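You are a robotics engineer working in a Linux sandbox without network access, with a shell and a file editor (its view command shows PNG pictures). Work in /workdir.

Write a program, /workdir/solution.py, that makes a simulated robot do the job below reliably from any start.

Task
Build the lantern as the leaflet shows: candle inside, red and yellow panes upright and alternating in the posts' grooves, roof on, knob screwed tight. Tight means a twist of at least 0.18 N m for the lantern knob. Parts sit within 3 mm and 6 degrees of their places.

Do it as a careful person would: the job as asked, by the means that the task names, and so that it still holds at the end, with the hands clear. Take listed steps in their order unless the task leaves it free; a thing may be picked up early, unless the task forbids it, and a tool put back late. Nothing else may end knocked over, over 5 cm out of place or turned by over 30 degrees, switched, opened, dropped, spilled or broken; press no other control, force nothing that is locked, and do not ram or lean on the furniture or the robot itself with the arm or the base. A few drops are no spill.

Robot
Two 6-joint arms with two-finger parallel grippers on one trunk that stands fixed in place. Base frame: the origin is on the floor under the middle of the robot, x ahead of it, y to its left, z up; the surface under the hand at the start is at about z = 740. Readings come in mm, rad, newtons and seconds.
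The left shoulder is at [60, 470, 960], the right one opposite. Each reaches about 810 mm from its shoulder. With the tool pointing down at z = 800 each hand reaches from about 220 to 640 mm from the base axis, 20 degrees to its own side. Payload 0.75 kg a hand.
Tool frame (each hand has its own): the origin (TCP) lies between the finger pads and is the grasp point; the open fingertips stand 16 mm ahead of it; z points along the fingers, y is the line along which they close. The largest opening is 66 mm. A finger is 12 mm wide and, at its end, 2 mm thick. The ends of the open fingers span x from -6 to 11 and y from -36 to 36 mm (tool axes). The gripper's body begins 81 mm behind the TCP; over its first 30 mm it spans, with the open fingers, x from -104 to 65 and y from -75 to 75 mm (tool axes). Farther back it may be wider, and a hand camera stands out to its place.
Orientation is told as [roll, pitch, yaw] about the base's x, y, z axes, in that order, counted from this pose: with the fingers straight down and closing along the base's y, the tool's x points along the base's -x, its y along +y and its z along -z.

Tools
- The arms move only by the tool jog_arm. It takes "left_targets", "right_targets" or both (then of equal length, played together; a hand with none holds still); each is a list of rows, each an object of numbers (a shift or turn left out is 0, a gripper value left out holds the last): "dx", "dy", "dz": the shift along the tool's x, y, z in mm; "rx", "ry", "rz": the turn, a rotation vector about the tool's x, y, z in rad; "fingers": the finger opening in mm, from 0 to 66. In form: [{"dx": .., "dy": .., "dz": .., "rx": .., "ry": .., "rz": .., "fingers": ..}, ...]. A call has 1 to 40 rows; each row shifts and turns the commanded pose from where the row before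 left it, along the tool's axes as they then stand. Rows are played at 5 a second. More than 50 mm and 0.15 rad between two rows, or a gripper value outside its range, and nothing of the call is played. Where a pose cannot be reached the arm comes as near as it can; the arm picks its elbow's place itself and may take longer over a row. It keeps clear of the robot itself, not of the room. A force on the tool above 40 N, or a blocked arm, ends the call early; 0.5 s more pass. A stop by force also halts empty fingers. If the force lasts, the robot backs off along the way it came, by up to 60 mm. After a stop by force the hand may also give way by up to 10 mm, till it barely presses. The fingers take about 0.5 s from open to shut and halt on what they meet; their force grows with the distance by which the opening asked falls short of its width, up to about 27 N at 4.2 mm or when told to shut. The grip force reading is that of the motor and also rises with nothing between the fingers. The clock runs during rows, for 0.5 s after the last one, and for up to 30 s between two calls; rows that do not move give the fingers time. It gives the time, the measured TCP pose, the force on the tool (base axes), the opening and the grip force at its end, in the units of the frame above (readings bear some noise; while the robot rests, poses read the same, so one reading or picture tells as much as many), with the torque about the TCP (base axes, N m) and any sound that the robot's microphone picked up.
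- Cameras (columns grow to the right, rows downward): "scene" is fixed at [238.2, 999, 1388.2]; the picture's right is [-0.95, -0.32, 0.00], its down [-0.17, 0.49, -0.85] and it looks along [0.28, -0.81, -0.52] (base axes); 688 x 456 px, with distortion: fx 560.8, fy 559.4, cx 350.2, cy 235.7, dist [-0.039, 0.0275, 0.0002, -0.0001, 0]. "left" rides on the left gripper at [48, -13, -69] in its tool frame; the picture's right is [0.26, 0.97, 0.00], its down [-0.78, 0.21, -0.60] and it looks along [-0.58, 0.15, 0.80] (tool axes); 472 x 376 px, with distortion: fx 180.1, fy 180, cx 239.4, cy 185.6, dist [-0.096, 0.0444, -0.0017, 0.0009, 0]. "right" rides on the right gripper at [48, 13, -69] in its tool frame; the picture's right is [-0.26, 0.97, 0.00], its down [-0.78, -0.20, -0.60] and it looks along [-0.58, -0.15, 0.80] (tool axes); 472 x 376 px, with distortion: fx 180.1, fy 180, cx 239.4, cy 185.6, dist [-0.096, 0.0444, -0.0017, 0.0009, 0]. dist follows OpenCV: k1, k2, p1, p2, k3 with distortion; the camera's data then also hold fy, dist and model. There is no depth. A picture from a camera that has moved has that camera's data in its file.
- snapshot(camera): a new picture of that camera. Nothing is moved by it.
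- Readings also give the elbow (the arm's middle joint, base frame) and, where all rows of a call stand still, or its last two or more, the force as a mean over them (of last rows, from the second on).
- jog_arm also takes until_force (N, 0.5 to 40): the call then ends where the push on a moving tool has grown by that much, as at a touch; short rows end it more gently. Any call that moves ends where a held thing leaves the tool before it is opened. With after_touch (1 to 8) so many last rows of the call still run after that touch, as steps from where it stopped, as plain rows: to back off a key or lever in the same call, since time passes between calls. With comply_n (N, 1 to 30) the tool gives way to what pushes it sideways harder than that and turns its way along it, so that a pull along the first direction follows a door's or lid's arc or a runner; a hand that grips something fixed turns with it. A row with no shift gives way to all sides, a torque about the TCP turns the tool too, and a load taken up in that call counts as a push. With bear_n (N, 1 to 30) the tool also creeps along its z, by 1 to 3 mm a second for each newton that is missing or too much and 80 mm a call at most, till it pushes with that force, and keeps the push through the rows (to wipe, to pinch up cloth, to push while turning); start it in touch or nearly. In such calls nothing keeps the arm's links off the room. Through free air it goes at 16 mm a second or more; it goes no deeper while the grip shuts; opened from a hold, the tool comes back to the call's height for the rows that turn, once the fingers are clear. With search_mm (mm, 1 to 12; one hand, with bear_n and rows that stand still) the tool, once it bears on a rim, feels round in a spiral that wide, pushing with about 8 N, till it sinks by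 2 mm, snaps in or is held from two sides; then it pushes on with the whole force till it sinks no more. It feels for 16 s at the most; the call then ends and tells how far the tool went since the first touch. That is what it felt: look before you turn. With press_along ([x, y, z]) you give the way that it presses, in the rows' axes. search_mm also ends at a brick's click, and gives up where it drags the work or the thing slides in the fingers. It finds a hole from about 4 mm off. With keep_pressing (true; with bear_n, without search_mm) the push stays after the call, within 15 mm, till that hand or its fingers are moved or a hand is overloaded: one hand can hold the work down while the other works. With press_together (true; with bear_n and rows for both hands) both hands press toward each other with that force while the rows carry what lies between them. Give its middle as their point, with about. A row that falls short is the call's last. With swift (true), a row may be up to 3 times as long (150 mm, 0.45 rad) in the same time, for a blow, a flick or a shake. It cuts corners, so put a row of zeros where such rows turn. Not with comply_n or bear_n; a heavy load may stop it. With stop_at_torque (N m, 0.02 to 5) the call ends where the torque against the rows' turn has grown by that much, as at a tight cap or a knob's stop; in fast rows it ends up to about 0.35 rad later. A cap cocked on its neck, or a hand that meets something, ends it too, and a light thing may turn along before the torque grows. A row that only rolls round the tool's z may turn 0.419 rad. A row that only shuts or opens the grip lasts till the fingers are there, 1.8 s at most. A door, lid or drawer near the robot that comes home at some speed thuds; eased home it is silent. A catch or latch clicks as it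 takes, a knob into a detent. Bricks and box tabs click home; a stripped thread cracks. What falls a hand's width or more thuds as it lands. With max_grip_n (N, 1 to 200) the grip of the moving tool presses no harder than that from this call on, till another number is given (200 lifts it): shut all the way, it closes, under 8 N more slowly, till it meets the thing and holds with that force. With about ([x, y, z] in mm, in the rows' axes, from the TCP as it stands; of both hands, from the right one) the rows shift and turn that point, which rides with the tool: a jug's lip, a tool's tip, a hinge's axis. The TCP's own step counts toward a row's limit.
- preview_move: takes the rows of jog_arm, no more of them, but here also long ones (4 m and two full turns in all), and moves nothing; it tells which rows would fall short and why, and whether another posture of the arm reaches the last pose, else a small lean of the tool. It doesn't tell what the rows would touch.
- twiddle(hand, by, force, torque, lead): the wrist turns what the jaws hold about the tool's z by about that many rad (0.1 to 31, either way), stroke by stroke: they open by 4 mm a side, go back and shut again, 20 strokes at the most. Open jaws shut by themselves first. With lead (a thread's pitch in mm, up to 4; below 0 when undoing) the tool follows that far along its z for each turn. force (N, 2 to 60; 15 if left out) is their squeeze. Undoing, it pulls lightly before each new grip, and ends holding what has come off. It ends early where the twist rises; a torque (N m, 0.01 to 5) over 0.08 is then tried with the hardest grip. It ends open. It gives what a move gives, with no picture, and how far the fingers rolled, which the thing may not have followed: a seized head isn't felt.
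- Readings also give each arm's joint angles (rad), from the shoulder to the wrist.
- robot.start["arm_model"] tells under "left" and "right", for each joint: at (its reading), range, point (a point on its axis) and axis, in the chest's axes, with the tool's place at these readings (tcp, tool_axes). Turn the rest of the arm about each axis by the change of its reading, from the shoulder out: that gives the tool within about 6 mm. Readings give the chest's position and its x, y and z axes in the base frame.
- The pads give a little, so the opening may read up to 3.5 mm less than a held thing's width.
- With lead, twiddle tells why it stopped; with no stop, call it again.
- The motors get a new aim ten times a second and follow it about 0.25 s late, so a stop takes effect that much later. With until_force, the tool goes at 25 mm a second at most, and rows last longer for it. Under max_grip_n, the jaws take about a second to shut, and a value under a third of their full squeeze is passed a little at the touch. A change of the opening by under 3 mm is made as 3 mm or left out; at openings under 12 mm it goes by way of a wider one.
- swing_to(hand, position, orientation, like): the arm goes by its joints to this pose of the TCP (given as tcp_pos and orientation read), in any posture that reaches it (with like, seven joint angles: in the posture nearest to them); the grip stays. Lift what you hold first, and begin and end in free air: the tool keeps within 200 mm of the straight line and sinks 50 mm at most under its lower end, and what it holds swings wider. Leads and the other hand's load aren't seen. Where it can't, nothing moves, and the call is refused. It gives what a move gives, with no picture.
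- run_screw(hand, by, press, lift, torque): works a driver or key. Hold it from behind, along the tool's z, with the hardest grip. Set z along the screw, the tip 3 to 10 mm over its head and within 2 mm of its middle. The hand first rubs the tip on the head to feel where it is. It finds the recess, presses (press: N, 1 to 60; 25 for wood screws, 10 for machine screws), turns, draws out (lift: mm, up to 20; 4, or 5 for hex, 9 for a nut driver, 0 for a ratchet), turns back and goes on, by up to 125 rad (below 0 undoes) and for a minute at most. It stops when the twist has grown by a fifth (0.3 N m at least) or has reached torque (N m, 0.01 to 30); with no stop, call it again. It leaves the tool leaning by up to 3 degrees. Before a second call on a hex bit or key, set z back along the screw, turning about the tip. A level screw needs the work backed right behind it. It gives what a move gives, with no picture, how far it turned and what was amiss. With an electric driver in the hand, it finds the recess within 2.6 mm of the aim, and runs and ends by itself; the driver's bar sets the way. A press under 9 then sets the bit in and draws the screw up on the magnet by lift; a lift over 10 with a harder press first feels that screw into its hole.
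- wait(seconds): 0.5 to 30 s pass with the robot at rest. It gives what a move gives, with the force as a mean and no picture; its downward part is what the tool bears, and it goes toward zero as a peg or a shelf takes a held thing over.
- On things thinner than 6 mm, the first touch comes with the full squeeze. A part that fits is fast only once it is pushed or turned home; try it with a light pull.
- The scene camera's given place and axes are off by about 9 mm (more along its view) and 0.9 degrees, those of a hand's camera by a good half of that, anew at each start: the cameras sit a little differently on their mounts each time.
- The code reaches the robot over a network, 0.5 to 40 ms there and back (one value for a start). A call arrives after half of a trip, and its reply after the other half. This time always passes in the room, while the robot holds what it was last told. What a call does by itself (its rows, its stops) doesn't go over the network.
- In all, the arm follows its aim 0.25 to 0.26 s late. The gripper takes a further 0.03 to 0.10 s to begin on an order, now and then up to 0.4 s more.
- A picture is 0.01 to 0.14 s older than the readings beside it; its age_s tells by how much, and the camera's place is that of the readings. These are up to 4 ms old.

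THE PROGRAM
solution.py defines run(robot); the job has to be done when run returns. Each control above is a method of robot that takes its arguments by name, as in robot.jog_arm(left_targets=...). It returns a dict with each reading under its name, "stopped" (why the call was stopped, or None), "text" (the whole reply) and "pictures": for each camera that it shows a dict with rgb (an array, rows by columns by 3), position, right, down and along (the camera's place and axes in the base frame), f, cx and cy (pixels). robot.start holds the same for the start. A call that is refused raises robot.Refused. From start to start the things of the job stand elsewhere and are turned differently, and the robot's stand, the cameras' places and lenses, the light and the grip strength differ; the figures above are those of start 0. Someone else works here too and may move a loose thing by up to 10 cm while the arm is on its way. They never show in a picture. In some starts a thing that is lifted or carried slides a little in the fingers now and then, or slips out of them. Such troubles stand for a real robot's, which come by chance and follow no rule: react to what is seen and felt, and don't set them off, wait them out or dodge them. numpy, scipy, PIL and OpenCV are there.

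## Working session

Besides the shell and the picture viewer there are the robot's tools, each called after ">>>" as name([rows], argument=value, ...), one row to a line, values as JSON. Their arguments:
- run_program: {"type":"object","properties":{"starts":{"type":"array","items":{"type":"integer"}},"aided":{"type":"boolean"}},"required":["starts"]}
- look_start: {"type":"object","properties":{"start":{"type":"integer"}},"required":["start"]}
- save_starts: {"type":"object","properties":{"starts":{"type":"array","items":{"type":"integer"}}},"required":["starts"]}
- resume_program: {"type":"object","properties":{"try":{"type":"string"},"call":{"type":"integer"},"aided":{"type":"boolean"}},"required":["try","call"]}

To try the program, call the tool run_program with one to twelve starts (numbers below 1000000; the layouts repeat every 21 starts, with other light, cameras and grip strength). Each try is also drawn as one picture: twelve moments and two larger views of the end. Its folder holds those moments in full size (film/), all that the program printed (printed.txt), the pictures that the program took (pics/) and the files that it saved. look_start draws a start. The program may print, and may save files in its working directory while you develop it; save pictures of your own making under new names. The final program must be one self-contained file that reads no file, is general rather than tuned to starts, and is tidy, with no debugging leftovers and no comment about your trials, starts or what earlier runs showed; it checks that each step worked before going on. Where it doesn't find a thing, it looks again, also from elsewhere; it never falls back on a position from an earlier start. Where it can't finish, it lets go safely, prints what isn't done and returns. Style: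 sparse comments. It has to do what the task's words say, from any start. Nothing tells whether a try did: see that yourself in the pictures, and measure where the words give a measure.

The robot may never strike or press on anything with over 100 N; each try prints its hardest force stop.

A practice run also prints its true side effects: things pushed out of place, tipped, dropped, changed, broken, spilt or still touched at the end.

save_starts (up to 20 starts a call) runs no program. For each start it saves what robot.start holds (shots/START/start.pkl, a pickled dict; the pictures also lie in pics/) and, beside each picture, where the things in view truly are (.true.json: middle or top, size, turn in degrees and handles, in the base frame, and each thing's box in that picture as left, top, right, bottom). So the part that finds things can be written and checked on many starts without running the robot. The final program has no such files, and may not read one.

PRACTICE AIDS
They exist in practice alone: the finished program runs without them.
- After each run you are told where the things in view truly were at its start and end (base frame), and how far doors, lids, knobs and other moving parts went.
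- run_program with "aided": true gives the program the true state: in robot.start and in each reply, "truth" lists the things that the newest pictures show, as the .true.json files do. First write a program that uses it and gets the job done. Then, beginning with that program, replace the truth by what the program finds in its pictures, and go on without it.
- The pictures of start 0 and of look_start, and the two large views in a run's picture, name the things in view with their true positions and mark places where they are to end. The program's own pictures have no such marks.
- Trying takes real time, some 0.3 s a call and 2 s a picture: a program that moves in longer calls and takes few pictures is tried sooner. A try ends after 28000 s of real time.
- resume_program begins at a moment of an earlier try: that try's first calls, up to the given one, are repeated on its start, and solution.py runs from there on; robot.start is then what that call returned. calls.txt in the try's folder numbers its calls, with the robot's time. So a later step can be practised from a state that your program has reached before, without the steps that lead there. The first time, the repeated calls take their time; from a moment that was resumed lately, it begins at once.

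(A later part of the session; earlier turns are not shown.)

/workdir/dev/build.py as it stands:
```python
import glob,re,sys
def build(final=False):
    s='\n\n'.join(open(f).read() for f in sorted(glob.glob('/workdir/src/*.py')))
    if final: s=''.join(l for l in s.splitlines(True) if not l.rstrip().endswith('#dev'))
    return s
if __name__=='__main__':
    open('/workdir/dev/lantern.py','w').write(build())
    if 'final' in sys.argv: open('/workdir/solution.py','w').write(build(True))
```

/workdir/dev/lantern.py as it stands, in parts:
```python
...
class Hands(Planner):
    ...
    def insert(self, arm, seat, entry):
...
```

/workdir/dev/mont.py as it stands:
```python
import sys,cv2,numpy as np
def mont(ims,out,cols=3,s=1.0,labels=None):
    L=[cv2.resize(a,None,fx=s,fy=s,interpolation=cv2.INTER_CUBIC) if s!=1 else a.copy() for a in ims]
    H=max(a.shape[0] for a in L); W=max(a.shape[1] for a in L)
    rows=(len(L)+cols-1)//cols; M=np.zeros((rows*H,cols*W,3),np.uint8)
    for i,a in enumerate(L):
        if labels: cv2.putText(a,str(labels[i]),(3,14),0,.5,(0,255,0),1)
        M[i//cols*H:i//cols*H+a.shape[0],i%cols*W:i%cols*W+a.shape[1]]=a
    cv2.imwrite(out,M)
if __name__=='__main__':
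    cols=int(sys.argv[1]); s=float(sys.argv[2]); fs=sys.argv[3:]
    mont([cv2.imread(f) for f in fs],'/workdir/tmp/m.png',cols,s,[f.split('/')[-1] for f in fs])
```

View /workdir/tmp/m.png

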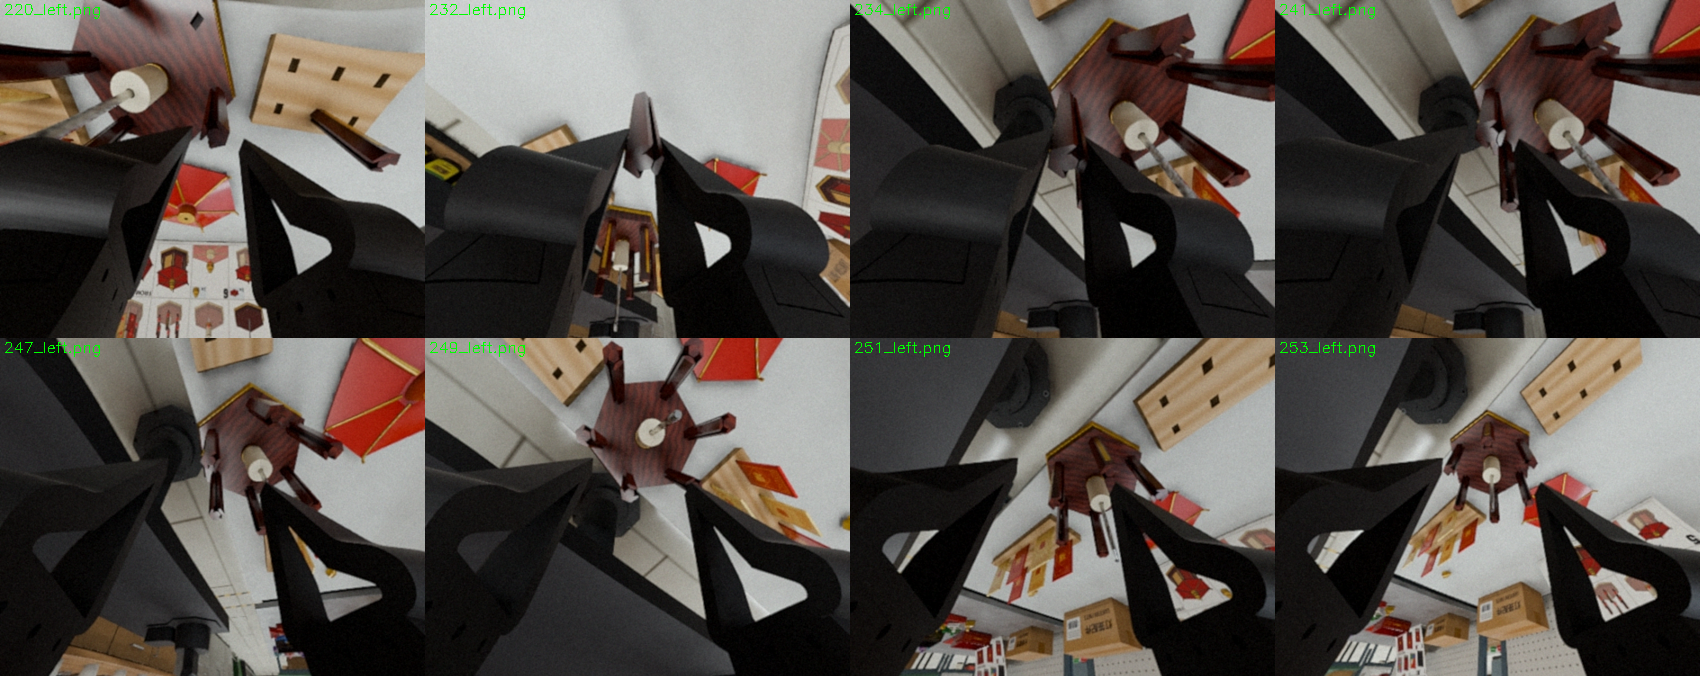

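```bash
cd /workdir && sed -n 1,166p src/c_vision.py; sed -n 268,333p src/c_vision.py
```

```text
# ---------------------------------------------------------------- pictures

TONE = np.array([[.3, .9, .5], [.4, -.9, .5], [.3, 0, -1]], np.float32)


class View:
    """One picture. T is the camera's pose, free marks the pixels that the fingers do not hide."""

    def __init__(self, picture):
        self.rgb = np.asarray(picture['rgb'])[..., :3]
        self.height, self.width = self.rgb.shape[:2]
        self.f = np.array([picture['f'], picture.get('fy', picture['f'])], float)
        self.centre = np.array([picture['cx'], picture['cy']], float)
        self.dist = np.asarray(picture.get('dist', np.zeros(5)), float)
        u, _, v = np.linalg.svd(np.c_[picture['right'], picture['down'], picture['along']])
        self.told = tf(picture['position'], u @ v)
        self.T = self.told
        pixels = self.rgb.reshape(-1, 3)[::7].astype(float)
        bright = pixels.max(1)
        pale = pixels[(pixels.min(1) > .75 * bright) & (bright >= np.percentile(bright, 70))]
        white = np.median(pale, 0) if len(pale) > 50 else np.full(3, 200.0)
        self.img = (self.rgb / np.maximum(white, 120)).astype(np.float32)
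        self.tone = self.img @ TONE
        self.free = np.ones((self.height, self.width), bool)
        self.blurs, self.outlines, self.camera, self.reading = {}, {}, None, None

    def blurred(self, blur):
        if blur not in self.blurs:
            self.blurs[blur] = cv2.GaussianBlur(self.tone, (0, 0), blur)
        return self.blurs[blur]

    def project(self, X):
        P = apply(inv(self.T), X)
        z = np.maximum(P[..., 2], 1.0)
        x, y = P[..., 0] / z, P[..., 1] / z
        r = np.minimum(x * x + y * y, 4)
        k1, k2, p1, p2, k3 = self.dist
        g = 1 + r * (k1 + r * (k2 + r * k3))
        uv = np.stack([x * g + 2 * p1 * x * y + p2 * (r + 2 * x * x),
                       y * g + p1 * (r + 2 * y * y) + 2 * p2 * x * y], -1)
        return np.where(P[..., 2:] > 10, uv * self.f + self.centre, -1e4)

    def rays(self, uv):
        K = np.array([[self.f[0], 0, self.centre[0]], [0, self.f[1], self.centre[1]], [0, 0, 1]])
        xy = cv2.undistortPointsIter(np.asarray(uv, float).reshape(-1, 1, 2), K, self.dist, None, None, (3, 30, 1e-4))
        return np.c_[xy[:, 0], np.ones(len(xy))] @ self.T[:3, :3].T

    def sees(self, uv):
        u, v = uv[..., 0], uv[..., 1]
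        inside = (u > 3) & (u < self.width - 4) & (v > 3) & (v < self.height - 4)
        return inside & self.free[np.clip(v + .5, 0, self.height - 1).astype(int),
                                  np.clip(u + .5, 0, self.width - 1).astype(int)]

    def render(self, scene):
        """The depth and the colour that a scene would have in this picture."""
        us, vs = np.arange(1, self.width + 2, 3), np.arange(1, self.height + 2, 3)
        layers = np.column_stack(cast(scene, self.T[:3, 3], self.rays(grid(us, vs)))).astype(np.float32)
        image = layers.reshape(len(us), len(vs), 4).swapaxes(0, 1).repeat(3, 0).repeat(3, 1)[:self.height, :self.width]
        return image[..., 0], image[..., 1:]

    def hide(self, scene):
        self.free = self.free & (cv2.erode(self.render(scene)[0], np.ones((7, 7))) > 1e8)

    def hide_balls(self, B):
        mask = np.zeros(self.free.shape, np.uint8)
        depth = apply(inv(self.T), B[:, :3])[:, 2]
        for uv, z, r in zip(self.project(B[:, :3]), depth, B[:, 3]):
            if z > r and np.abs(uv).max() < 1500:
                cv2.circle(mask, tuple(np.round(uv).astype(int).tolist()), int(1.15 * r / z * self.f[0] + 3), 1, -1)
        self.free = self.free & (mask == 0)

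    def sees_past(self, B, X):
        """Which points are in the picture and not in line with one of some balls."""
        to_balls = B[:, :3] - self.T[:3, 3]
        misses = norm(to_balls)[:, None] ** 2 - (to_balls @ unit(X - self.T[:3, 3]).T) ** 2
        return self.sees(self.project(X)) & (misses > (1.15 * B[:, 3:] + 6) ** 2).all(0)

    def slopes(self, X):
        """Pixels per mm of shift along each room axis: points x 2 x 3."""
        return np.stack([self.project(X + d) - self.project(X - d) for d in np.eye(3) * .01], -1) * 50


def sample(image, uv):
    maps = uv.reshape(len(uv), -1, 2).astype(np.float32)
    parts = [cv2.remap(image, m[..., 0], m[..., 1], cv2.INTER_LINEAR, borderMode=cv2.BORDER_REPLICATE)
             for m in np.array_split(maps, len(maps) // 30000 + 1)]
    return np.concatenate(parts).reshape(uv.shape[:-1] + image.shape[2:])


class Outline:
    """The visible edge points of a shape, with the step in colour that is due across each."""

    def __init__(self, view, shape, T, others=(), gap=2.5):
        eye = view.T[:3, 3]
        origin = (eye - T[:3, 3]) @ T[:3, :3]
        front1, front2 = (((origin - shape.a) * n).sum(1) > 0 for n in (shape.n1, shape.n2))
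        edge = np.flatnonzero(np.where(shape.smooth, front1 ^ front2, front1 | front2))
        a, b = unit(shape.a[edge] - origin), unit(shape.b[edge] - origin)
        pixels = norm(a - b) * view.f[0]
        count = np.clip(np.round(pixels / gap), pixels > .8, 80).astype(int)
        t = (np.arange(count.sum()) - np.repeat(np.cumsum(count) - count, count) + .5) / np.repeat(count, count)
        edge = np.repeat(edge, count)
        near, far = norm(shape.a[edge] - origin), norm(shape.b[edge] - origin)
        t = t * near / (t * near + (1 - t) * far)
        X = shape.a[edge] + t[:, None] * (shape.b[edge] - shape.a[edge])
        keep = view.sees(view.project(apply(T, X)))
        edge, X, t = edge[keep], X[keep], t[keep]
        W = apply(T, X)
        uv, ray = view.project(W), W - eye
        along = unit(shape.b[edge] - shape.a[edge]) @ T[:3, :3].T
        side = unit(np.cross(ray, along)) * norm(ray)[:, None] / view.f[0]
        outward = (shape.n1[edge] + shape.n2[edge]) @ T[:3, :3].T * .03
        hit, colour = cast([(shape, T), *others], eye,
                           np.vstack([ray + outward] + [ray + k * side for k in (.7, -.7, 2, -2)]))
        colour = colour.reshape(5, len(ray), 3)
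        step = (colour[1] - colour[2]) @ TONE
        normal = unit(view.project(W + .1 * along) - uv)[:, ::-1] * [-1, 1]
        normal *= np.sign(((view.project(W + side) - uv) * normal).sum(1))[:, None]
        clean = np.nan_to_num(norm(colour[3] - colour[1]) + norm(colour[4] - colour[2]), nan=9) < .25
        keep = ((1 - hit[:len(ray)]) * norm(ray) < .3) & (np.nan_to_num(norm(step)) > .11)
        self.edge, self.t, self.X, self.uv, self.normal, self.step, self.clean = (
            v[keep] for v in (edge, t, X, uv, normal, step, clean))
        self.found, self.weight = self.uv, np.zeros(len(self.uv))

    def __len__(self):
        return len(self.uv)

    def agreement(self, view, uv, blur, pick=slice(None)):
        """How well the steps show at uv (trials x points x 2), from 0 to 1 for each trial."""
        image = view.blurred(blur)
        normal, step = self.normal[pick] * blur, self.step[pick]
        seen = sample(image, uv + normal) - sample(image, uv - normal)
        along = (seen * unit(step)).sum(-1)
        return (np.clip(along / (.35 * norm(step)), 0, 1) * np.clip(along / (norm(seen) + 1e-6), 0, 1)
                * view.sees(uv)).mean(-1)

    def match(self, view, reach, around=None):
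        """Finds each point's step within reach pixels along its normal."""
        around = self.uv if around is None else around
        s = np.arange(-reach - 1.5, reach + 1.51, .5)
        tangent = self.normal[:, ::-1] * [1, -1]
        uv = (around[:, None, None] + s[None, :, None, None] * self.normal[:, None, None]
              + np.array([-1., 0, 1])[None, None, :, None] * tangent[:, None, None])
        profile = sample(view.tone, uv).mean(2)
        seen, s = profile[:, 3:] - profile[:, :-3], (s[3:] + s[:-3]) / 2
        along = np.einsum('nsc,nc->ns', seen, unit(self.step))
        strength = np.minimum(along, .5 * norm(self.step)[:, None]) * np.clip(along / (norm(seen) + 1e-6), 0, 1)
        peak = (along[:, 1:-1] >= along[:, :-2]) & (along[:, 1:-1] > along[:, 2:])
        score = np.where(peak, strength[:, 1:-1] * (1 - .5 * (s[1:-1] / (reach + .5)) ** 2), 0)
        i, j = np.arange(len(self)), score.argmax(1) + 1
        a, b, c = along[i, j - 1], along[i, j], along[i, j + 1]
        offset = s[j] + .25 * np.clip((a - c) / np.minimum(a - 2 * b + c, -1e-6), -1, 1)
        self.found = around + offset[:, None] * self.normal
        self.weight = np.clip((score[i, j - 1] - .025) / .06, 0, 1) * np.where(self.clean, 1, .3) * view.sees(self.found)

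    def misses(self, view, T):
        return ((view.project(apply(T, self.X)) - self.found) * self.normal).sum(1)

    def fit(self, view, T):
        good = (self.weight > 0) & (np.abs(self.misses(view, T)) < 1)
        return np.average(good, weights=np.minimum(norm(self.step), .5) * np.where(self.clean, 1, .4))


# ---------------------------------------------------------------- what is known

class Belief:
        score = sum(outline.agreement(view, outline.uv[pick] + np.moveaxis(B @ trials.T, 2, 0), blur, pick) * len(outline)
                    for (view, outline, _), B in zip(parts, Bs)) / total
        order = np.argsort(.004 * (trials ** 2).sum(1) - score)
        mean = trials[order[0]]
        near = trials[order[:int(25 * effort ** .5)]] - mean
        cov = np.linalg.inv(np.linalg.inv(near.T @ near / len(near) + np.eye(6) * 1e-3) + sharpness / (1.5 * blur) ** 2)
    return score[order[0]], root @ mean


def absorb(belief, view, camera, bodies, backdrop):
    """Updates the belief with the edges of the bodies in one picture, leaving out those that do not fit."""
    x0, bodies = belief.x.copy(), list(bodies)
    while bodies:
        belief.x = x0.copy()
        H, outlines = fit_edges(belief, view, camera, bodies, backdrop)
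        for body in bodies:
            outline = outlines.get(body)
            body.points = len(outline) if outline else 0
            body.fit = outline.fit(view, body.pose()) if outline else 0.0
        bad = [b for b in outlines if b.fit < .45]
        if not bad:
            P = np.linalg.solve(np.eye(len(H)) + belief.P @ H, belief.P)
            belief.P = (P + P.T) / 2
            view.outlines = outlines
            return
        worst = min(b.fit for b in bad)
        bodies = [b for b in outlines if b.fit >= min(.45, worst + .15)]
    belief.x = x0
    view.T = camera.pose()


def fit_edges(belief, view, camera, bodies, backdrop):
    x0, n = belief.x.copy(), len(belief.x)
    H, outlines = np.zeros((n, n)), {}
    for stage in range(3):
        view.T = camera.pose()
        scene = {b: (b.shape, b.pose()) for b in [*backdrop, *bodies]}
        camera_slopes = belief.slopes(camera.pose, camera.names())
        outlines, slopes = {}, {}
        for body in bodies:
            outline = Outline(view, *scene[body], [v for b, v in scene.items() if b is not body])
            if len(outline) < 8:
                continue
            J = relative_slopes(belief, camera, body, camera_slopes)
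            around, reach = None, (3, 2.5, 1.5)[stage]
            if stage == 0:
                A, spread = twist_slopes(view, body.pose(), outline.X), J @ belief.P @ J.T
                if np.einsum('nck,kl,ncl->', A, spread, A) / len(A) > 1.5 ** 2:
                    around = outline.uv + A @ search([(view, outline, A)], spread)[1]
            outline.match(view, reach, around)
            outlines[body], slopes[body] = outline, J
        for step in range(3):
            H, g = np.zeros((n, n)), np.zeros(n)
            for body, outline in outlines.items():
                T = body.pose()
                A = np.einsum('nc,nck->nk', outline.normal, twist_slopes(view, T, outline.X))
                miss = outline.misses(view, T)
                # The points of one edge share much of their error.
                w = outline.weight / (.3 ** 2 + .2 ** 2 * np.bincount(outline.edge)[outline.edge])
                if stage or step:
                    w = w / (1 + (miss / (1.5, .8, .5)[stage]) ** 2)
                H += slopes[body].T @ (A.T @ (w[:, None] * A)) @ slopes[body]
                g += slopes[body].T @ (A.T @ (w * miss))
            belief.x = x0 + np.linalg.solve(np.eye(n) + belief.P @ H, belief.P @ (H @ (belief.x - x0) - g))
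            view.T = camera.pose()
    return H, outlines
```

```bash
cd /workdir && grep -n "^def cast" -A42 src/a_geom.py; grep -n "STAND" src/b_shapes.py; grep -n "class Lost" -B6 -A14 src/a_geom.py; cat dev/ed.py
```

```text
190:def cast(scene, eye, rays):
191-    """Where the rays eye + t * ray first hit one of the (shape, pose) pairs, and the colour there."""
192-    t = np.full(len(rays), 1e9)
193-    colour = np.ones((len(rays), 3))
194-    ways = unit(rays)
195-    for shape, T in scene:
196-        to_middle = apply(T, shape.middle) - eye
197-        near = np.flatnonzero(to_middle @ to_middle - (ways @ to_middle) ** 2 < shape.radius ** 2)
198-        if not len(near):
199-            continue
200-        origin = (eye - T[:3, 3]) @ T[:3, :3]
201-        local = (rays[near] @ T[:3, :3]).T
202-        for solid in shape.solids:
203-            slope = solid.normals @ local
204-            slope[np.abs(slope) < 1e-12] = 1e-12
205-            u = (solid.offsets - solid.normals @ origin)[:, None] / slope
206-            entries = np.where(slope < 0, u, -1e9)
207-            enter, leave = entries.max(0), np.where(slope > 0, u, 1e9).min(0)
208-            hit = (enter < leave) & (leave > 0) & (enter < t[near])
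209-            t[near[hit]] = enter[hit]
210-            colour[near[hit]] = solid.colours[entries[:, hit].argmax(0)]
211-    return t, colour
41:STAND = Shape(Solid(rect(400, 1400, -6), 0, 843, ANY),
20-
21-
22-class Trouble(Exception):
23-    """A step did not work."""
24-
25-
26:class Lost(Trouble):
27-    def __init__(self, body):
28-        super().__init__(f'the {body.name} is not where it was')
29-        body.missing = True
30-
31-
32-SETBACKS = Trouble, ValueError
33-
34-
35-# ---------------------------------------------------------------- geometry
36-
37-def rx(a):
38-    c, s = np.cos(a), np.sin(a)
39-    return np.array([[1, 0, 0], [0, c, -s], [0, s, c]])
40-
def sub(f,a,b):
    f='/workdir/src/'+f.removesuffix('.py')+'.py' if '/' not in f else f
    s=open(f).read(); assert s.count(a)==1,(f,s.count(a),a); open(f,'w').write(s.replace(a,b))
```

```bash
cd /workdir && cat dev/scen.py && python3 dev/build.py && cp dev/probe.py solution.py && du -sh runs && df -h . | tail -1
```

```text
SCEN={}
8.0G	runs
/dev/vda        252G  9.4G   72G  12% /
```

>>> run_program(starts=[85,83,34,36,38,41])

```text
start 85: the program ran to its end; ended at 1082 s after 558 calls; force stops 0; side effects: none; picture: runs/053_start85/film.png
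truly, at the start (base frame, mm): lantern base middle [545.0, 167.0, 840.0], turned -120.0 degrees; battery candle middle [320.0, 146.0, 775.0], turned -98.0 degrees; lantern post middle [338.0, 455.0, 811.0], turned 179.0 degrees; lantern post middle [337.0, 400.0, 811.0], turned 179.0 degrees; lantern post middle [336.0, 345.0, 811.0], turned 179.0 degrees; lantern post middle [388.0, 454.0, 811.0], turned 179.0 degrees; lantern post middle [387.0, 399.0, 811.0], turned 179.0 degrees; lantern post middle [386.0, 344.0, 811.0], turned 179.0 degrees; yellow lantern pane middle [380.0, -83.0, 802.0], turned -64.0 degrees; red lantern pane middle [421.0, -166.0, 802.0], turned -64.0 degrees; yellow lantern pane middle [462.0, -250.0, 802.0], turned -64.0 degrees; red lantern pane middle [437.0, -55.0, 802.0], turned -64.0 degrees; yellow lantern pane middle [478.0, -138.0, 802.0], turned -64.0 degrees; red lantern pane middle [519.0, -222.0, 802.0], turned -64.0 degrees; lantern roof middle [591.0, 455.0, 768.0], turned 92.0 degrees; lantern knob middle [684.0, -180.0, 754.0], turned 49.0 degrees
truly, at the end (base frame, mm): lantern base middle [459.0, 192.0, 840.0], turned -162.0 degrees; lantern post middle [473.0, 263.0, 817.0], turned 79.0 degrees; yellow lantern pane middle [440.0, 252.0, 824.0], turned -162.0 degrees; red lantern pane middle [500.0, 240.0, 824.0], turned -42.0 degrees; lantern roof middle [459.0, 192.0, 900.0], turned 78.0 degrees; lantern knob middle [459.0, 192.0, 948.0], turned -133.0 degrees; post holder middle [362.0, 399.0, 752.0], turned -91.0 degrees
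END n=558 t=1081.6 cpu=98

start 83: the program ran to its end; ended at 1123 s after 599 calls; force stops 0; side effects: none; picture: runs/053_start83/film.png
truly, at the start (base frame, mm): lantern base middle [610.0, 122.0, 840.0], turned 3.0 degrees; battery candle middle [752.0, -183.0, 775.0], turned -67.0 degrees; lantern post middle [433.0, 392.0, 811.0], turned -176.0 degrees; lantern post middle [437.0, 337.0, 811.0], turned -176.0 degrees; lantern post middle [441.0, 282.0, 811.0], turned -176.0 degrees; lantern post middle [483.0, 396.0, 811.0], turned -176.0 degrees; lantern post middle [487.0, 341.0, 811.0], turned -176.0 degrees; lantern post middle [491.0, 286.0, 811.0], turned -176.0 degrees; yellow lantern pane middle [461.0, -121.0, 802.0], turned -97.0 degrees; red lantern pane middle [449.0, -213.0, 802.0], turned -97.0 degrees; yellow lantern pane middle [438.0, -305.0, 802.0], turned -97.0 degrees; red lantern pane middle [525.0, -129.0, 802.0], turned -97.0 degrees; yellow lantern pane middle [513.0, -221.0, 802.0], turned -97.0 degrees; red lantern pane middle [501.0, -313.0, 802.0], turned -97.0 degrees; lantern roof middle [639.0, 361.0, 768.0], turned 87.0 degrees; lantern knob middle [611.0, -80.0, 754.0], turned 4.0 degrees
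truly, at the end (base frame, mm): lantern base middle [470.0, 134.0, 840.0], turned 16.0 degrees; lantern post middle [487.0, 204.0, 817.0], turned 76.0 degrees; lantern post middle [400.0, 114.0, 817.0], turned -164.0 degrees; lantern post middle [539.0, 154.0, 817.0], turned 16.0 degrees; lantern post middle [418.0, 184.0, 817.0], turned 136.0 degrees; yellow lantern pane middle [513.0, 179.0, 824.0], turned -43.0 degrees; yellow lantern pane middle [409.0, 149.0, 824.0], turned -105.0 degrees; red lantern pane middle [452.0, 194.0, 824.0], turned -163.0 degrees; lantern roof middle [470.0, 133.0, 900.0], turned 76.0 degrees; lantern knob middle [470.0, 134.0, 948.0], turned -163.0 degrees; post holder middle [462.0, 339.0, 752.0], turned -86.0 degrees
END n=599 t=1122.6 cpu=108

start 34: the program ran to its end; ended at 1061 s after 547 calls; force stops 0; side effects: none; picture: runs/053_start34/film.png
truly, at the start (base frame, mm): lantern base middle [524.0, 31.0, 840.0], turned 178.0 degrees; battery candle middle [648.0, -121.0, 775.0], turned 68.0 degrees; lantern post middle [352.0, 303.0, 811.0], turned -165.0 degrees; lantern post middle [367.0, 250.0, 811.0], turned -165.0 degrees; lantern post middle [381.0, 197.0, 811.0], turned -165.0 degrees; lantern post middle [400.0, 317.0, 811.0], turned -165.0 degrees; lantern post middle [415.0, 263.0, 811.0], turned -165.0 degrees; lantern post middle [429.0, 210.0, 811.0], turned -165.0 degrees; yellow lantern pane middle [366.0, -179.0, 802.0], turned -64.0 degrees; red lantern pane middle [407.0, -263.0, 802.0], turned -64.0 degrees; yellow lantern pane middle [447.0, -347.0, 802.0], turned -64.0 degrees; red lantern pane middle [424.0, -152.0, 802.0], turned -64.0 degrees; yellow lantern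 pane middle [464.0, -236.0, 802.0], turned -64.0 degrees; red lantern pane middle [505.0, -319.0, 802.0], turned -64.0 degrees; lantern roof middle [606.0, 289.0, 768.0], turned 180.0 degrees; lantern knob middle [625.0, -295.0, 754.0], turned -94.0 degrees
truly, at the end (base frame, mm): lantern base middle [401.0, 59.0, 840.0], turned 130.0 degrees; lantern post middle [376.0, -9.0, 817.0], turned -111.0 degrees; lantern post middle [330.0, 47.0, 817.0], turned -171.0 degrees; lantern post middle [447.0, 3.0, 817.0], turned -50.0 degrees; yellow lantern pane middle [411.0, -3.0, 824.0], turned -171.0 degrees; red lantern pane middle [353.0, 19.0, 824.0], turned -51.0 degrees; lantern roof middle [401.0, 59.0, 900.0], turned 129.0 degrees; lantern knob middle [401.0, 59.0, 948.0], turned 91.0 degrees; post holder middle [390.0, 257.0, 752.0], turned -75.0 degrees; pane holder middle [438.0, -248.0, 751.0], turned -64.0 degrees
  TROUBLE 408 the knob is not where it was @mount_knob/mount/fit/fetch/take/sight/sight
END n=547 t=1060.9 cpu=117

start 36: the program ran to its end; ended at 1270 s after 657 calls; force stops 0; side effects: none; picture: runs/053_start36/film.png
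truly, at the start (base frame, mm): lantern base middle [526.0, 251.0, 840.0], turned 168.0 degrees; battery candle middle [633.0, 12.0, 775.0], turned 110.0 degrees; lantern post middle [373.0, 536.0, 811.0], turned 173.0 degrees; lantern post middle [366.0, 482.0, 811.0], turned 173.0 degrees; lantern post middle [358.0, 427.0, 811.0], turned 173.0 degrees; lantern post middle [422.0, 530.0, 811.0], turned 173.0 degrees; lantern post middle [415.0, 475.0, 811.0], turned 173.0 degrees; lantern post middle [408.0, 421.0, 811.0], turned 173.0 degrees; yellow lantern pane middle [416.0, 25.0, 802.0], turned -71.0 degrees; red lantern pane middle [447.0, -62.0, 802.0], turned -71.0 degrees; yellow lantern pane middle [478.0, -150.0, 802.0], turned -71.0 degrees; red lantern pane middle [477.0, 46.0, 802.0], turned -71.0 degrees; yellow lantern pane middle [507.0, -41.0, 802.0], turned -71.0 degrees; red lantern pane middle [538.0, -129.0, 802.0], turned -71.0 degrees; lantern roof middle [579.0, 497.0, 768.0], turned 85.0 degrees; lantern knob middle [384.0, -241.0, 754.0], turned -83.0 degrees
truly, at the end (base frame, mm): lantern base middle [470.0, 277.0, 840.0], turned 163.0 degrees; battery candle middle [470.0, 276.0, 805.0], turned 70.0 degrees; lantern post middle [539.0, 255.0, 817.0], turned -18.0 degrees; lantern post middle [486.0, 206.0, 817.0], turned -77.0 degrees; lantern post middle [523.0, 325.0, 817.0], turned 45.0 degrees; lantern post middle [60.0, 162.0, 55.0], turned -100.0 degrees; lantern post middle [417.0, 228.0, 817.0], turned -137.0 degrees; yellow lantern pane middle [452.0, 217.0, 824.0], turned -18.0 degrees; red lantern pane middle [513.0, 231.0, 824.0], turned 43.0 degrees; yellow lantern pane middle [378.0, 367.0, 769.0], turned -118.0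 degrees; red lantern pane middle [408.0, 262.0, 824.0], turned 105.0 degrees; yellow lantern pane middle [466.0, 355.0, 779.0], turned -118.0 degrees; red lantern pane middle [680.0, 359.0, 741.0], turned 90.0 degrees; lantern roof middle [579.0, 497.0, 768.0], turned 85.0 degrees; lantern knob middle [384.0, -241.0, 754.0], turned -83.0 degrees; post holder middle [390.0, 478.0, 752.0], turned -97.0 degrees
  TROUBLE 587 the left arm was stopped: out of reach @mount_pane/fit/insert/push_home/go/moved
  TROUBLE 652 the pane 5 does not go in @mount_pane/fit/insert/push_home
Not done: panes, roof, knob, tightening; the pane 5 does not go in.
END n=657 t=1269.6 cpu=194

start 38: the program ran to its end; ended at 1118 s after 590 calls; force stops 0; side effects: none; picture: runs/053_start38/film.png
truly, at the start (base frame, mm): lantern base middle [515.0, 185.0, 840.0], turned 69.0 degrees; battery candle middle [520.0, -334.0, 775.0], turned -91.0 degrees; lantern post middle [387.0, 488.0, 811.0], turned 174.0 degrees; lantern post middle [381.0, 433.0, 811.0], turned 174.0 degrees; lantern post middle [375.0, 378.0, 811.0], turned 174.0 degrees; lantern post middle [437.0, 482.0, 811.0], turned 174.0 degrees; lantern post middle [431.0, 427.0, 811.0], turned 174.0 degrees; lantern post middle [425.0, 373.0, 811.0], turned 174.0 degrees; yellow lantern pane middle [405.0, -5.0, 802.0], turned -89.0 degrees; red lantern pane middle [406.0, -98.0, 802.0], turned -89.0 degrees; yellow lantern pane middle [408.0, -191.0, 802.0], turned -89.0 degrees; red lantern pane middle [469.0, -4.0, 802.0], turned -89.0 degrees; yellow lantern pane middle [470.0, -97.0, 802.0], turned -89.0 degrees; red lantern pane middle [472.0, -190.0, 802.0], turned -89.0 degrees;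 lantern roof middle [622.0, 470.0, 768.0], turned -100.0 degrees; lantern knob middle [562.0, -105.0, 754.0], turned 87.0 degrees
truly, at the end (base frame, mm): lantern base middle [437.0, 207.0, 840.0], turned 89.0 degrees; lantern post middle [499.0, 171.0, 817.0], turned -31.0 degrees; lantern post middle [436.0, 135.0, 817.0], turned -89.0 degrees; lantern post middle [375.0, 244.0, 817.0], turned 148.0 degrees; lantern post middle [374.0, 172.0, 817.0], turned -151.0 degrees; yellow lantern pane middle [374.0, 208.0, 824.0], turned 89.0 degrees; yellow lantern pane middle [467.0, 153.0, 824.0], turned 29.0 degrees; red lantern pane middle [404.0, 154.0, 824.0], turned 149.0 degrees; lantern roof middle [438.0, 207.0, 900.0], turned -151.0 degrees; lantern knob middle [437.0, 207.0, 948.0], turned -149.0 degrees; post holder middle [406.0, 430.0, 752.0], turned -97.0 degrees
  TROUBLE 335 the pane 4 is not where it was @watch
END n=590 t=1117.7 cpu=102

start 41: the program ran to its end; ended at 1212 s after 668 calls; force stops 0; side effects: none; picture: runs/053_start41/film.png
truly, at the start (base frame, mm): lantern base middle [610.0, 122.0, 840.0], turned 3.0 degrees; battery candle middle [752.0, -183.0, 775.0], turned -67.0 degrees; lantern post middle [433.0, 392.0, 811.0], turned -176.0 degrees; lantern post middle [437.0, 337.0, 811.0], turned -176.0 degrees; lantern post middle [441.0, 282.0, 811.0], turned -176.0 degrees; lantern post middle [483.0, 396.0, 811.0], turned -176.0 degrees; lantern post middle [487.0, 341.0, 811.0], turned -176.0 degrees; lantern post middle [491.0, 286.0, 811.0], turned -176.0 degrees; yellow lantern pane middle [461.0, -121.0, 802.0], turned -97.0 degrees; red lantern pane middle [449.0, -213.0, 802.0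], turned -97.0 degrees; yellow lantern pane middle [438.0, -305.0, 802.0], turned -97.0 degrees; red lantern pane middle [525.0, -129.0, 802.0], turned -97.0 degrees; yellow lantern pane middle [513.0, -221.0, 802.0], turned -97.0 degrees; red lantern pane middle [501.0, -313.0, 802.0], turned -97.0 degrees; lantern roof middle [639.0, 361.0, 768.0], turned 87.0 degrees; lantern knob middle [611.0, -80.0, 754.0], turned 4.0 degrees
truly, at the end (base frame, mm): lantern base middle [490.0, 145.0, 840.0], turned 20.0 degrees; lantern post middle [435.0, 192.0, 817.0], turned 140.0 degrees; lantern post middle [558.0, 170.0, 817.0], turned 20.0 degrees; lantern post middle [502.0, 216.0, 817.0], turned 81.0 degrees; yellow lantern pane middle [530.0, 194.0, 824.0], turned -39.0 degrees; red lantern pane middle [469.0, 204.0, 824.0], turned -160.0 degrees; lantern roof middle [490.0, 145.0, 900.0], turned 80.0 degrees; lantern knob middle [490.0, 145.0, 948.0], turned -128.0 degrees; post holder middle [463.0, 339.0, 752.0], turned -86.0 degrees
END n=668 t=1211.9 cpu=106
```

```bash
cd /workdir && cp dev/final_052.py solution.py; grep -n "TROUBLE\|^fetch\|seated\|STOP\|REACH\|confirm\|^site" runs/053_start36/out.txt | cut -c1-150 | head -70
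```

```text
9:site [457. 257.] cost 0.6 now 3.0 []
10:fetch base 0.3 l-30 [457. 257. 740.]
14:site [457. 257.] cost -5.9 now 0.1 []
17:fetch candle 3.1 l-48 [457. 257. 769.]
25:   seated candle [-0.3  0.2 -0.3] 0.86/136
28:fetch post 0 0.4 l0 [520. 221. 769.]
39:   seated post 0 [ 0.3 -0.  -1.3] 0.82/37
42:fetch post 3 0.2 l0 [519. 293. 769.]
51:   seated post 3 [ 0.4  0.3 -1.8] 0.88/38
54:fetch post 2 0.3 l0 [457. 185. 769.]
63:   seated post 2 [ 1.  -0.  -1.1] 0.87/41
66:fetch post 1 0.2 l0 [457. 329. 769.]
75:   seated post 1 [ 0.3 -0.1 -1.6] 0.88/39
78:fetch post 5 0.3 l0 [395. 221. 769.]
87:   seated post 5 [ 1.4 -0.1 -1.2] 0.88/37
90:fetch post 4 0.4 l0 [395. 293. 769.]
99:   seated post 4 [ 0.3  0.3 -1.9] 0.88/37
102:fetch pane 0 1.2 l0 [427. 203. 769.]
111:   seated pane 0 [ 0.  -0.1  0.5] 0.98/87
115:fetch pane 3 1.4 l-12 [395. 257. 769.]
124:   seated pane 3 [ 0.1 -0.5  0.6] 1.00/89
128:fetch pane 1 2.5 l22 [489. 203. 769.]
139:   seated pane 1 [-0.3  0.7  0.3] 0.79/42
143:fetch pane 4 3.7 l35 [520. 257. 769.]
154:  TROUBLE 306 the pane 4 sticks @mount_pane/fit/insert/push_home
156:  TROUBLE 308 the base is not where it was @watch
161:fetch pane 4 2.1 l35 [526. 288. 769.]
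172:   seated pane 4 [0. 0. 0.] 0.45/75
176:site [465. 275.] cost -5.9 now 0.1 []
179:fetch pane 2 5.7 r78>l-12 [423. 321. 769.]
197:   seated pane 2 [-0.   0.2  1.2] 0.97/109
201:fetch pane 5 7.3 r70>l-12 [484. 334. 769.]
226:  TROUBLE 410 the pane 5 sticks @mount_pane/fit/insert/push_home
229:fetch pane 5 0.5 l-12 [484. 334. 769.]
246:  TROUBLE 426 the pane 5 sticks @mount_pane/fit/insert/push_home
249:fetch pane 5 0.5 l-12 [483. 334. 769.]
259:  TROUBLE 437 the pane 5 sticks @mount_pane/fit/insert/push_home
262:fetch pane 5 0.5 l-12 [483. 334. 769.]
272:  TROUBLE 448 the pane 5 sticks @mount_pane/fit/insert/push_home
274:  TROUBLE 450 the base is not where it was @watch
279:fetch pane 5 0.4 l-12 [404. 261. 769.]
329:  TROUBLE 515 the pane 5 does not go in @mount_pane/fit/insert/push_home
332:fetch pane 5 0.4 l-12 [404. 260. 769.]
394:  TROUBLE 581 the pane 5 does not go in @mount_pane/fit/insert/push_home
397:fetch pane 5 0.4 l-12 [403. 261. 769.]
402:   REACH 587 chest axes: [[1.0, 0.0, 0.0], [0.0, 1.0, 0.0], [0.0, 0.0, 1.0]]
403:  TROUBLE 587 the left arm was stopped: out of reach @mount_pane/fit/insert/push_home/go/moved
406:fetch pane 5 0.4 l-12 [404. 260. 769.]
465:  TROUBLE 652 the pane 5 does not go in @mount_pane/fit/insert/push_home
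```

View /workdir/runs/053_start36/film.png

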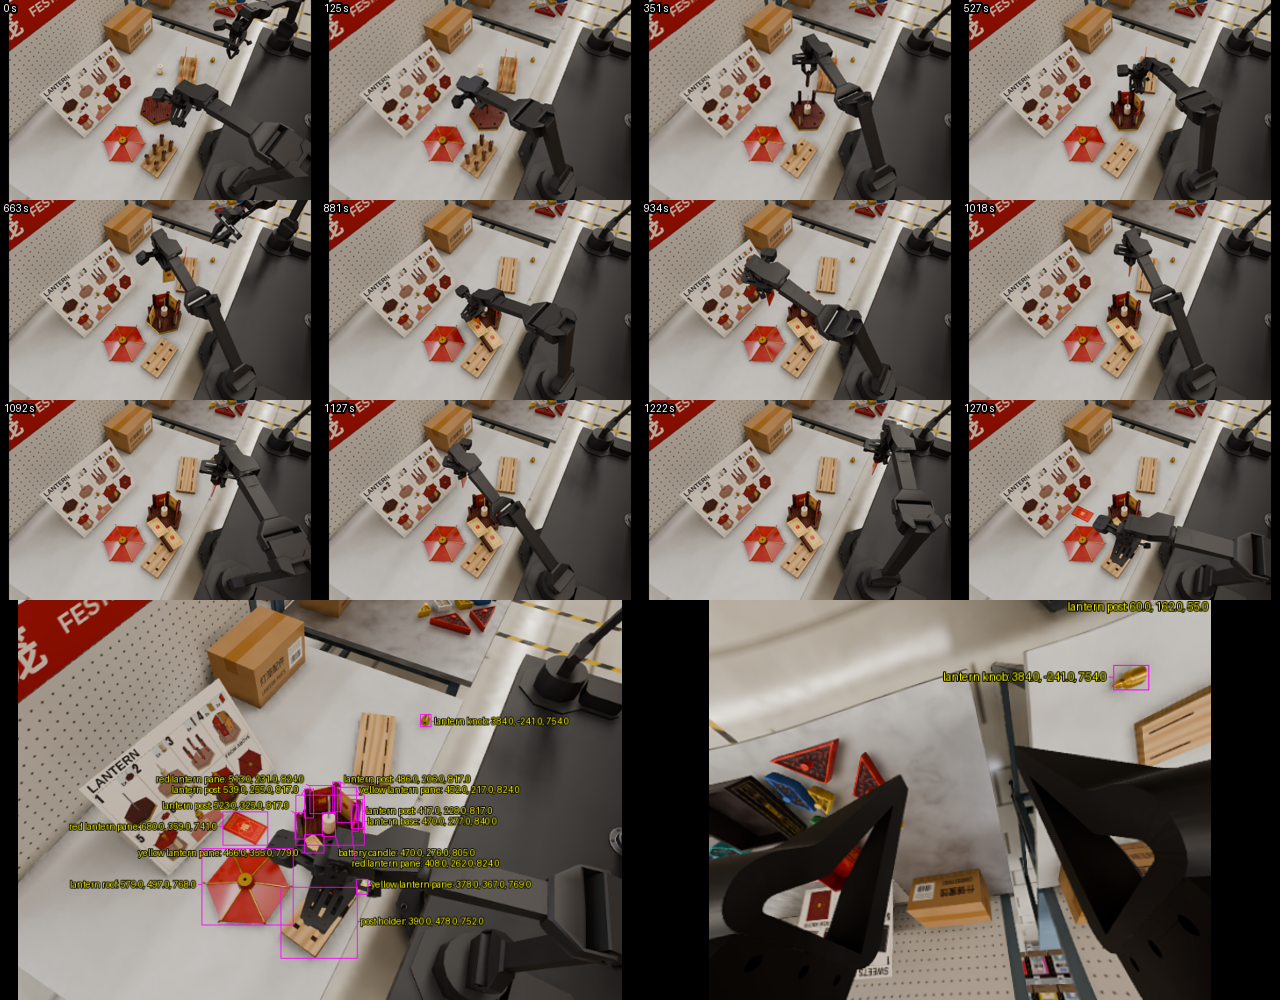

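```bash
cd /workdir && sed -n 126,227p runs/053_start36/out.txt | cut -c1-170; ls runs/053_start36/ov | awk '$0>"0285" && $0<"0345"' | tr '\n' ' '
```

```text
    watch base:0.94/360 roof:0.99/254 knob:1.00/40 post r:1.00/149 pane r:0.00/0 []
STEP mount_pane call 256
fetch pane 1 2.5 l22 [489. 203. 769.]
   shut n=266 t=498 err=[-2.1  0.3 -1.6] w=2.0
    shown pane 1 [ 40. -40.   0.] 1.5
    sight ['pane 1'] 1 [0.99 0.91]
   insp inhand=[-1.3  0.1  1.   0.   0.2  0.2] fit=0.91/76
   over (0, 0) t=513 tip=[  3.2   0.1 116.5] rot=[ 0.  -0.5 -0.4] Fz=1.4
   over (0, 0) t=515 tip=[  1.6  -0.8 118.1] rot=[-0.1 -0.2 -0.1] Fz=3.6
   over (0, 0) t=517 tip=[  0.6   2.  118.8] rot=[ 0.2 -0.  -0.2] Fz=2.3
   tried    t=520 tip=[  1.1  -0.1 104.8] rot=[ 0.  -0.1 -0.2] Fz=2.9
   tried    t=521 tip=[  0.5   0.4 102. ] rot=[0.3 0.  0.2] Fz=4.4
   home     t=524 tip=[ 0.5 -0.2  6.6] rot=[0.3 0.1 0.2] Fz=3.1
   seated pane 1 [-0.3  0.7  0.3] 0.79/42
    lean [-0.8  0.5]
    watch base:0.96/367 roof:1.00/254 knob:1.00/30 post r:1.00/149 pane r:1.00/17 []
STEP mount_pane call 285
fetch pane 4 3.7 l35 [520. 257. 769.]
   shut n=294 t=542 err=[1.2 0.6 0.5] w=2.0
    shown pane 4 [ 80. 160.  50.] 3.8
    sight ['pane 4'] 1 [0.   0.98]
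    sight ['pane 4'] 5 [0.8  0.99]
   insp inhand=[-5.  -0.5 -6.7  0.1  0.5 -0.4] fit=0.99/87
   over (0, 0) t=558 tip=[ -0.6   1.1 115.4] rot=[ 0.5 -0.4  0.2] Fz=3.0
   tried    t=560 tip=[ -0.4   1.8 103.9] rot=[ 0.4 -0.4 -0.5] Fz=2.9
   tried    t=562 tip=[ -2.4   0.1 104.7] rot=[-0.3  0.1 -0.1] Fz=2.3
   tried    t=563 tip=[ -3.8  -0.5 100.6] rot=[-0.6  0.6  0. ] Fz=8.1
   home     t=566 tip=[-9.1  2.7 17. ] rot=[-0.   0.5 -0.9] Fz=6.9
  TROUBLE 306 the pane 4 sticks @mount_pane/fit/insert/push_home
    watch base:0.35/123 roof:1.00/254 knob:1.00/40 post r:1.00/149 pane r:0.74/83 ['base:0.35/123']
  TROUBLE 308 the base is not where it was @watch
    spot base 0.57@[464. 274.] 0.56@[464. 274.] 0.37@[467. 279.]
    spot base 0.52@[465. 274.] 0.52@[465. 276.]
    watch base:0.95/130 roof:1.00/254 knob:1.00/40 post r:0.96/149 pane r:0.74/83 []
STEP mount_pane call 317
fetch pane 4 2.1 l35 [526. 288. 769.]
    shown pane 4 [40.  0.  0.] 3.7
    sight ['pane 4'] 2 [0.54]
    sight ['pane 4'] 5 [0.76]
   insp inhand=[ 21.4  -8.5  -4.1  -3.5 -10.7   5.5] fit=0.76/130
    sight ['base'] 1 [0.71]
    sight ['base'] 5 [0.71]
   over (0, 0) t=604 tip=[  0.1   1.3 114.3] rot=[ 0.2 -0.5  0. ] Fz=1.9
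   tried    t=606 tip=[ -0.9   1.  107. ] rot=[ 0.2 -0.3 -0.1] Fz=3.1
   tried    t=608 tip=[ -1.1   0.9 100.4] rot=[ 0.  -0.1 -0.2] Fz=2.3
   home     t=611 tip=[ 0.2  3.  13. ] rot=[ 0.4 -0.3 -0.2] Fz=3.6
   seated pane 4 [0. 0. 0.] 0.45/75
    lean [-2.2  0.5]
    watch base:0.91/85 roof:0.99/222 knob:1.00/40 post r:0.98/149 pane r:0.80/110 []
STEP arrange call 330
site [465. 275.] cost -5.9 now 0.1 []
    watch base:0.91/85 roof:1.00/222 knob:1.00/40 post r:0.99/149 pane r:0.80/110 []
STEP mount_pane call 331
fetch pane 2 5.7 r78>l-12 [423. 321. 769.]
    sight ['pane rack'] 1.0 [0.66]
    sight ['pane rack'] 5 [0.66]
   shut n=339 t=633 err=[ 0.4 -0.7 -0.3] w=2.0
    sight ['pane 2'] 1.0 [0.54]
    sight ['pane 2'] 5 [0.67]
    sight ['pane 2'] 1.0 [0.58]
    sight ['pane 2'] 5 [0.58]
   shut n=350 t=656 err=[ 0.3 -0.2  1.2] w=2.0
    shown pane 2 [  80. -160.    0.] 3.9
    sight ['pane 2'] 1 [0.96 0.53]
    sight ['pane 2'] 5 [1.   0.61]
   insp inhand=[-2.3 -0.1  0.8 -0.1  1.  -0.1] fit=0.53/65
   over (0, 0) t=672 tip=[ -2.2  -0.4 117.8] rot=[-0.1  0.3 -0.4] Fz=2.0
   over (0, 0) t=674 tip=[  0.1  -0.3 117.9] rot=[ 0.  -0.1 -0.4] Fz=2.9
   tried    t=676 tip=[ -1.2   0.2 105.9] rot=[ 0.2  0.1 -0.1] Fz=2.3
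   tried    t=678 tip=[ -1.5   0.8 100.3] rot=[ 0.2  0.1 -0.1] Fz=2.9
   home     t=681 tip=[-2.   1.   6.2] rot=[-0.   0.1 -0.2] Fz=4.0
   seated pane 2 [-0.   0.2  1.2] 0.97/109
    lean [-0.1  0.2]
    watch base:0.97/159 roof:1.00/254 knob:1.00/40 post r:0.99/149 pane r:0.79/62 []
STEP mount_pane call 367
fetch pane 5 7.3 r70>l-12 [484. 334. 769.]
   shut n=373 t=698 err=[ 0.3 -1.6  0.6] w=2.0
   shut n=383 t=719 err=[-0.2 -0.6 -0.7] w=2.0
    shown pane 5 [40. 40.  0.] 1.9
    sight ['pane 5'] 1 [0.97 0.93]
   insp inhand=[-0.  -0.1  0.4 -0.   0.6  0. ] fit=0.93/53
   over (0, 0) t=734 tip=[ -1.1  -0.8 116.2] rot=[-0.1  0.4 -0.3] Fz=0.9
   over (0, 0) t=737 tip=[  2.2  -0.6 118.5] rot=[-0.1 -0.5 -0.3] Fz=3.1
   over (0, 0) t=740 tip=[ -0.8   0.4 117.5] rot=[ 0.2  0.3 -0.1] Fz=3.3
   tried    t=742 tip=[  1.4   0.3 110.5] rot=[ 0.1 -0.7 -0.1] Fz=8.5
    shown pane 5 [40. 40.  0.] 2.6
    sight ['pane 5'] 2 [0.98 0.89]
   insp inhand=[-0.3  0.  -0.9  0.1  0.7 -0.3] fit=0.89/53
    sight ['base'] 1 [0.72]
    sight ['base'] 5 [0.72]
   over (0, 0) t=751 tip=[ -0.4  -1.4 118.3] rot=[ 0.1  0.2 -0.1] Fz=0.5
    sight ['base'] 0.1 [0.74]
    sight ['base'] 5 [0.73]
   over (0, 0) t=755 tip=[ -1.4  -0.8 119. ] rot=[-0.   0.2 -0.2] Fz=1.8
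    sight ['base'] 0.1 [0.72]
    sight ['base'] 5 [0.71]
   over (0, 0) t=758 tip=[ -0.4  -1.4 118.2] rot=[-0.1  0.  -0.2] Fz=2.3
   tried    t=760 tip=[ -0.9  -0.8 106.7] rot=[-0.1  0.2 -0.1] Fz=2.6
   tried    t=761 tip=[ -0.9  -0.3 101.6] rot=[ 0.   0.2 -0.1] Fz=2.7
   home     t=764 tip=[19.4  1.2 28.6] rot=[ 0.  -4.3  0.1] Fz=22.2
  TROUBLE 410 the pane 5 sticks @mount_pane/fit/insert/push_home
    watch base:0.79/255 roof:1.00/254 knob:1.00/40 post r:0.99/149 pane r:0.77/56 ['post 1:0.40/21', 'post 4:0.11/30']
0285_scene.jpg 0287_left.jpg 0289_left.jpg 0299_left.jpg 0299_scene.jpg 0301_left.jpg 0308_scene.jpg 0312_right.jpg 0314_right.jpg 0317_scene.jpg 0320_left.jpg 0320_scene.jpg 0322_left.jpg 0329_left.jpg 0330_scene.jpg 0331_scene.jpg 0333_right.jpg 0335_right.jpg 0343_right.jpg 
```

```bash
cd /workdir/runs/053_start36/ov && python3 - <<'E'
import cv2,sys
sys.path.insert(0,'/workdir/dev')
from mont import mont
fs=['0289_left','0299_left','0299_scene','0301_left','0308_scene','0320_left']
ims=[]
for f in fs:
    a=cv2.imread(f+'.jpg')
    a=a[200:900,600:1450] if 'scene' in f else a[100:800,280:1130]
    ims.append(a)
mont(ims,'/workdir/tmp/m.png',3,.72,fs)
E
```

```text
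(no output)
```

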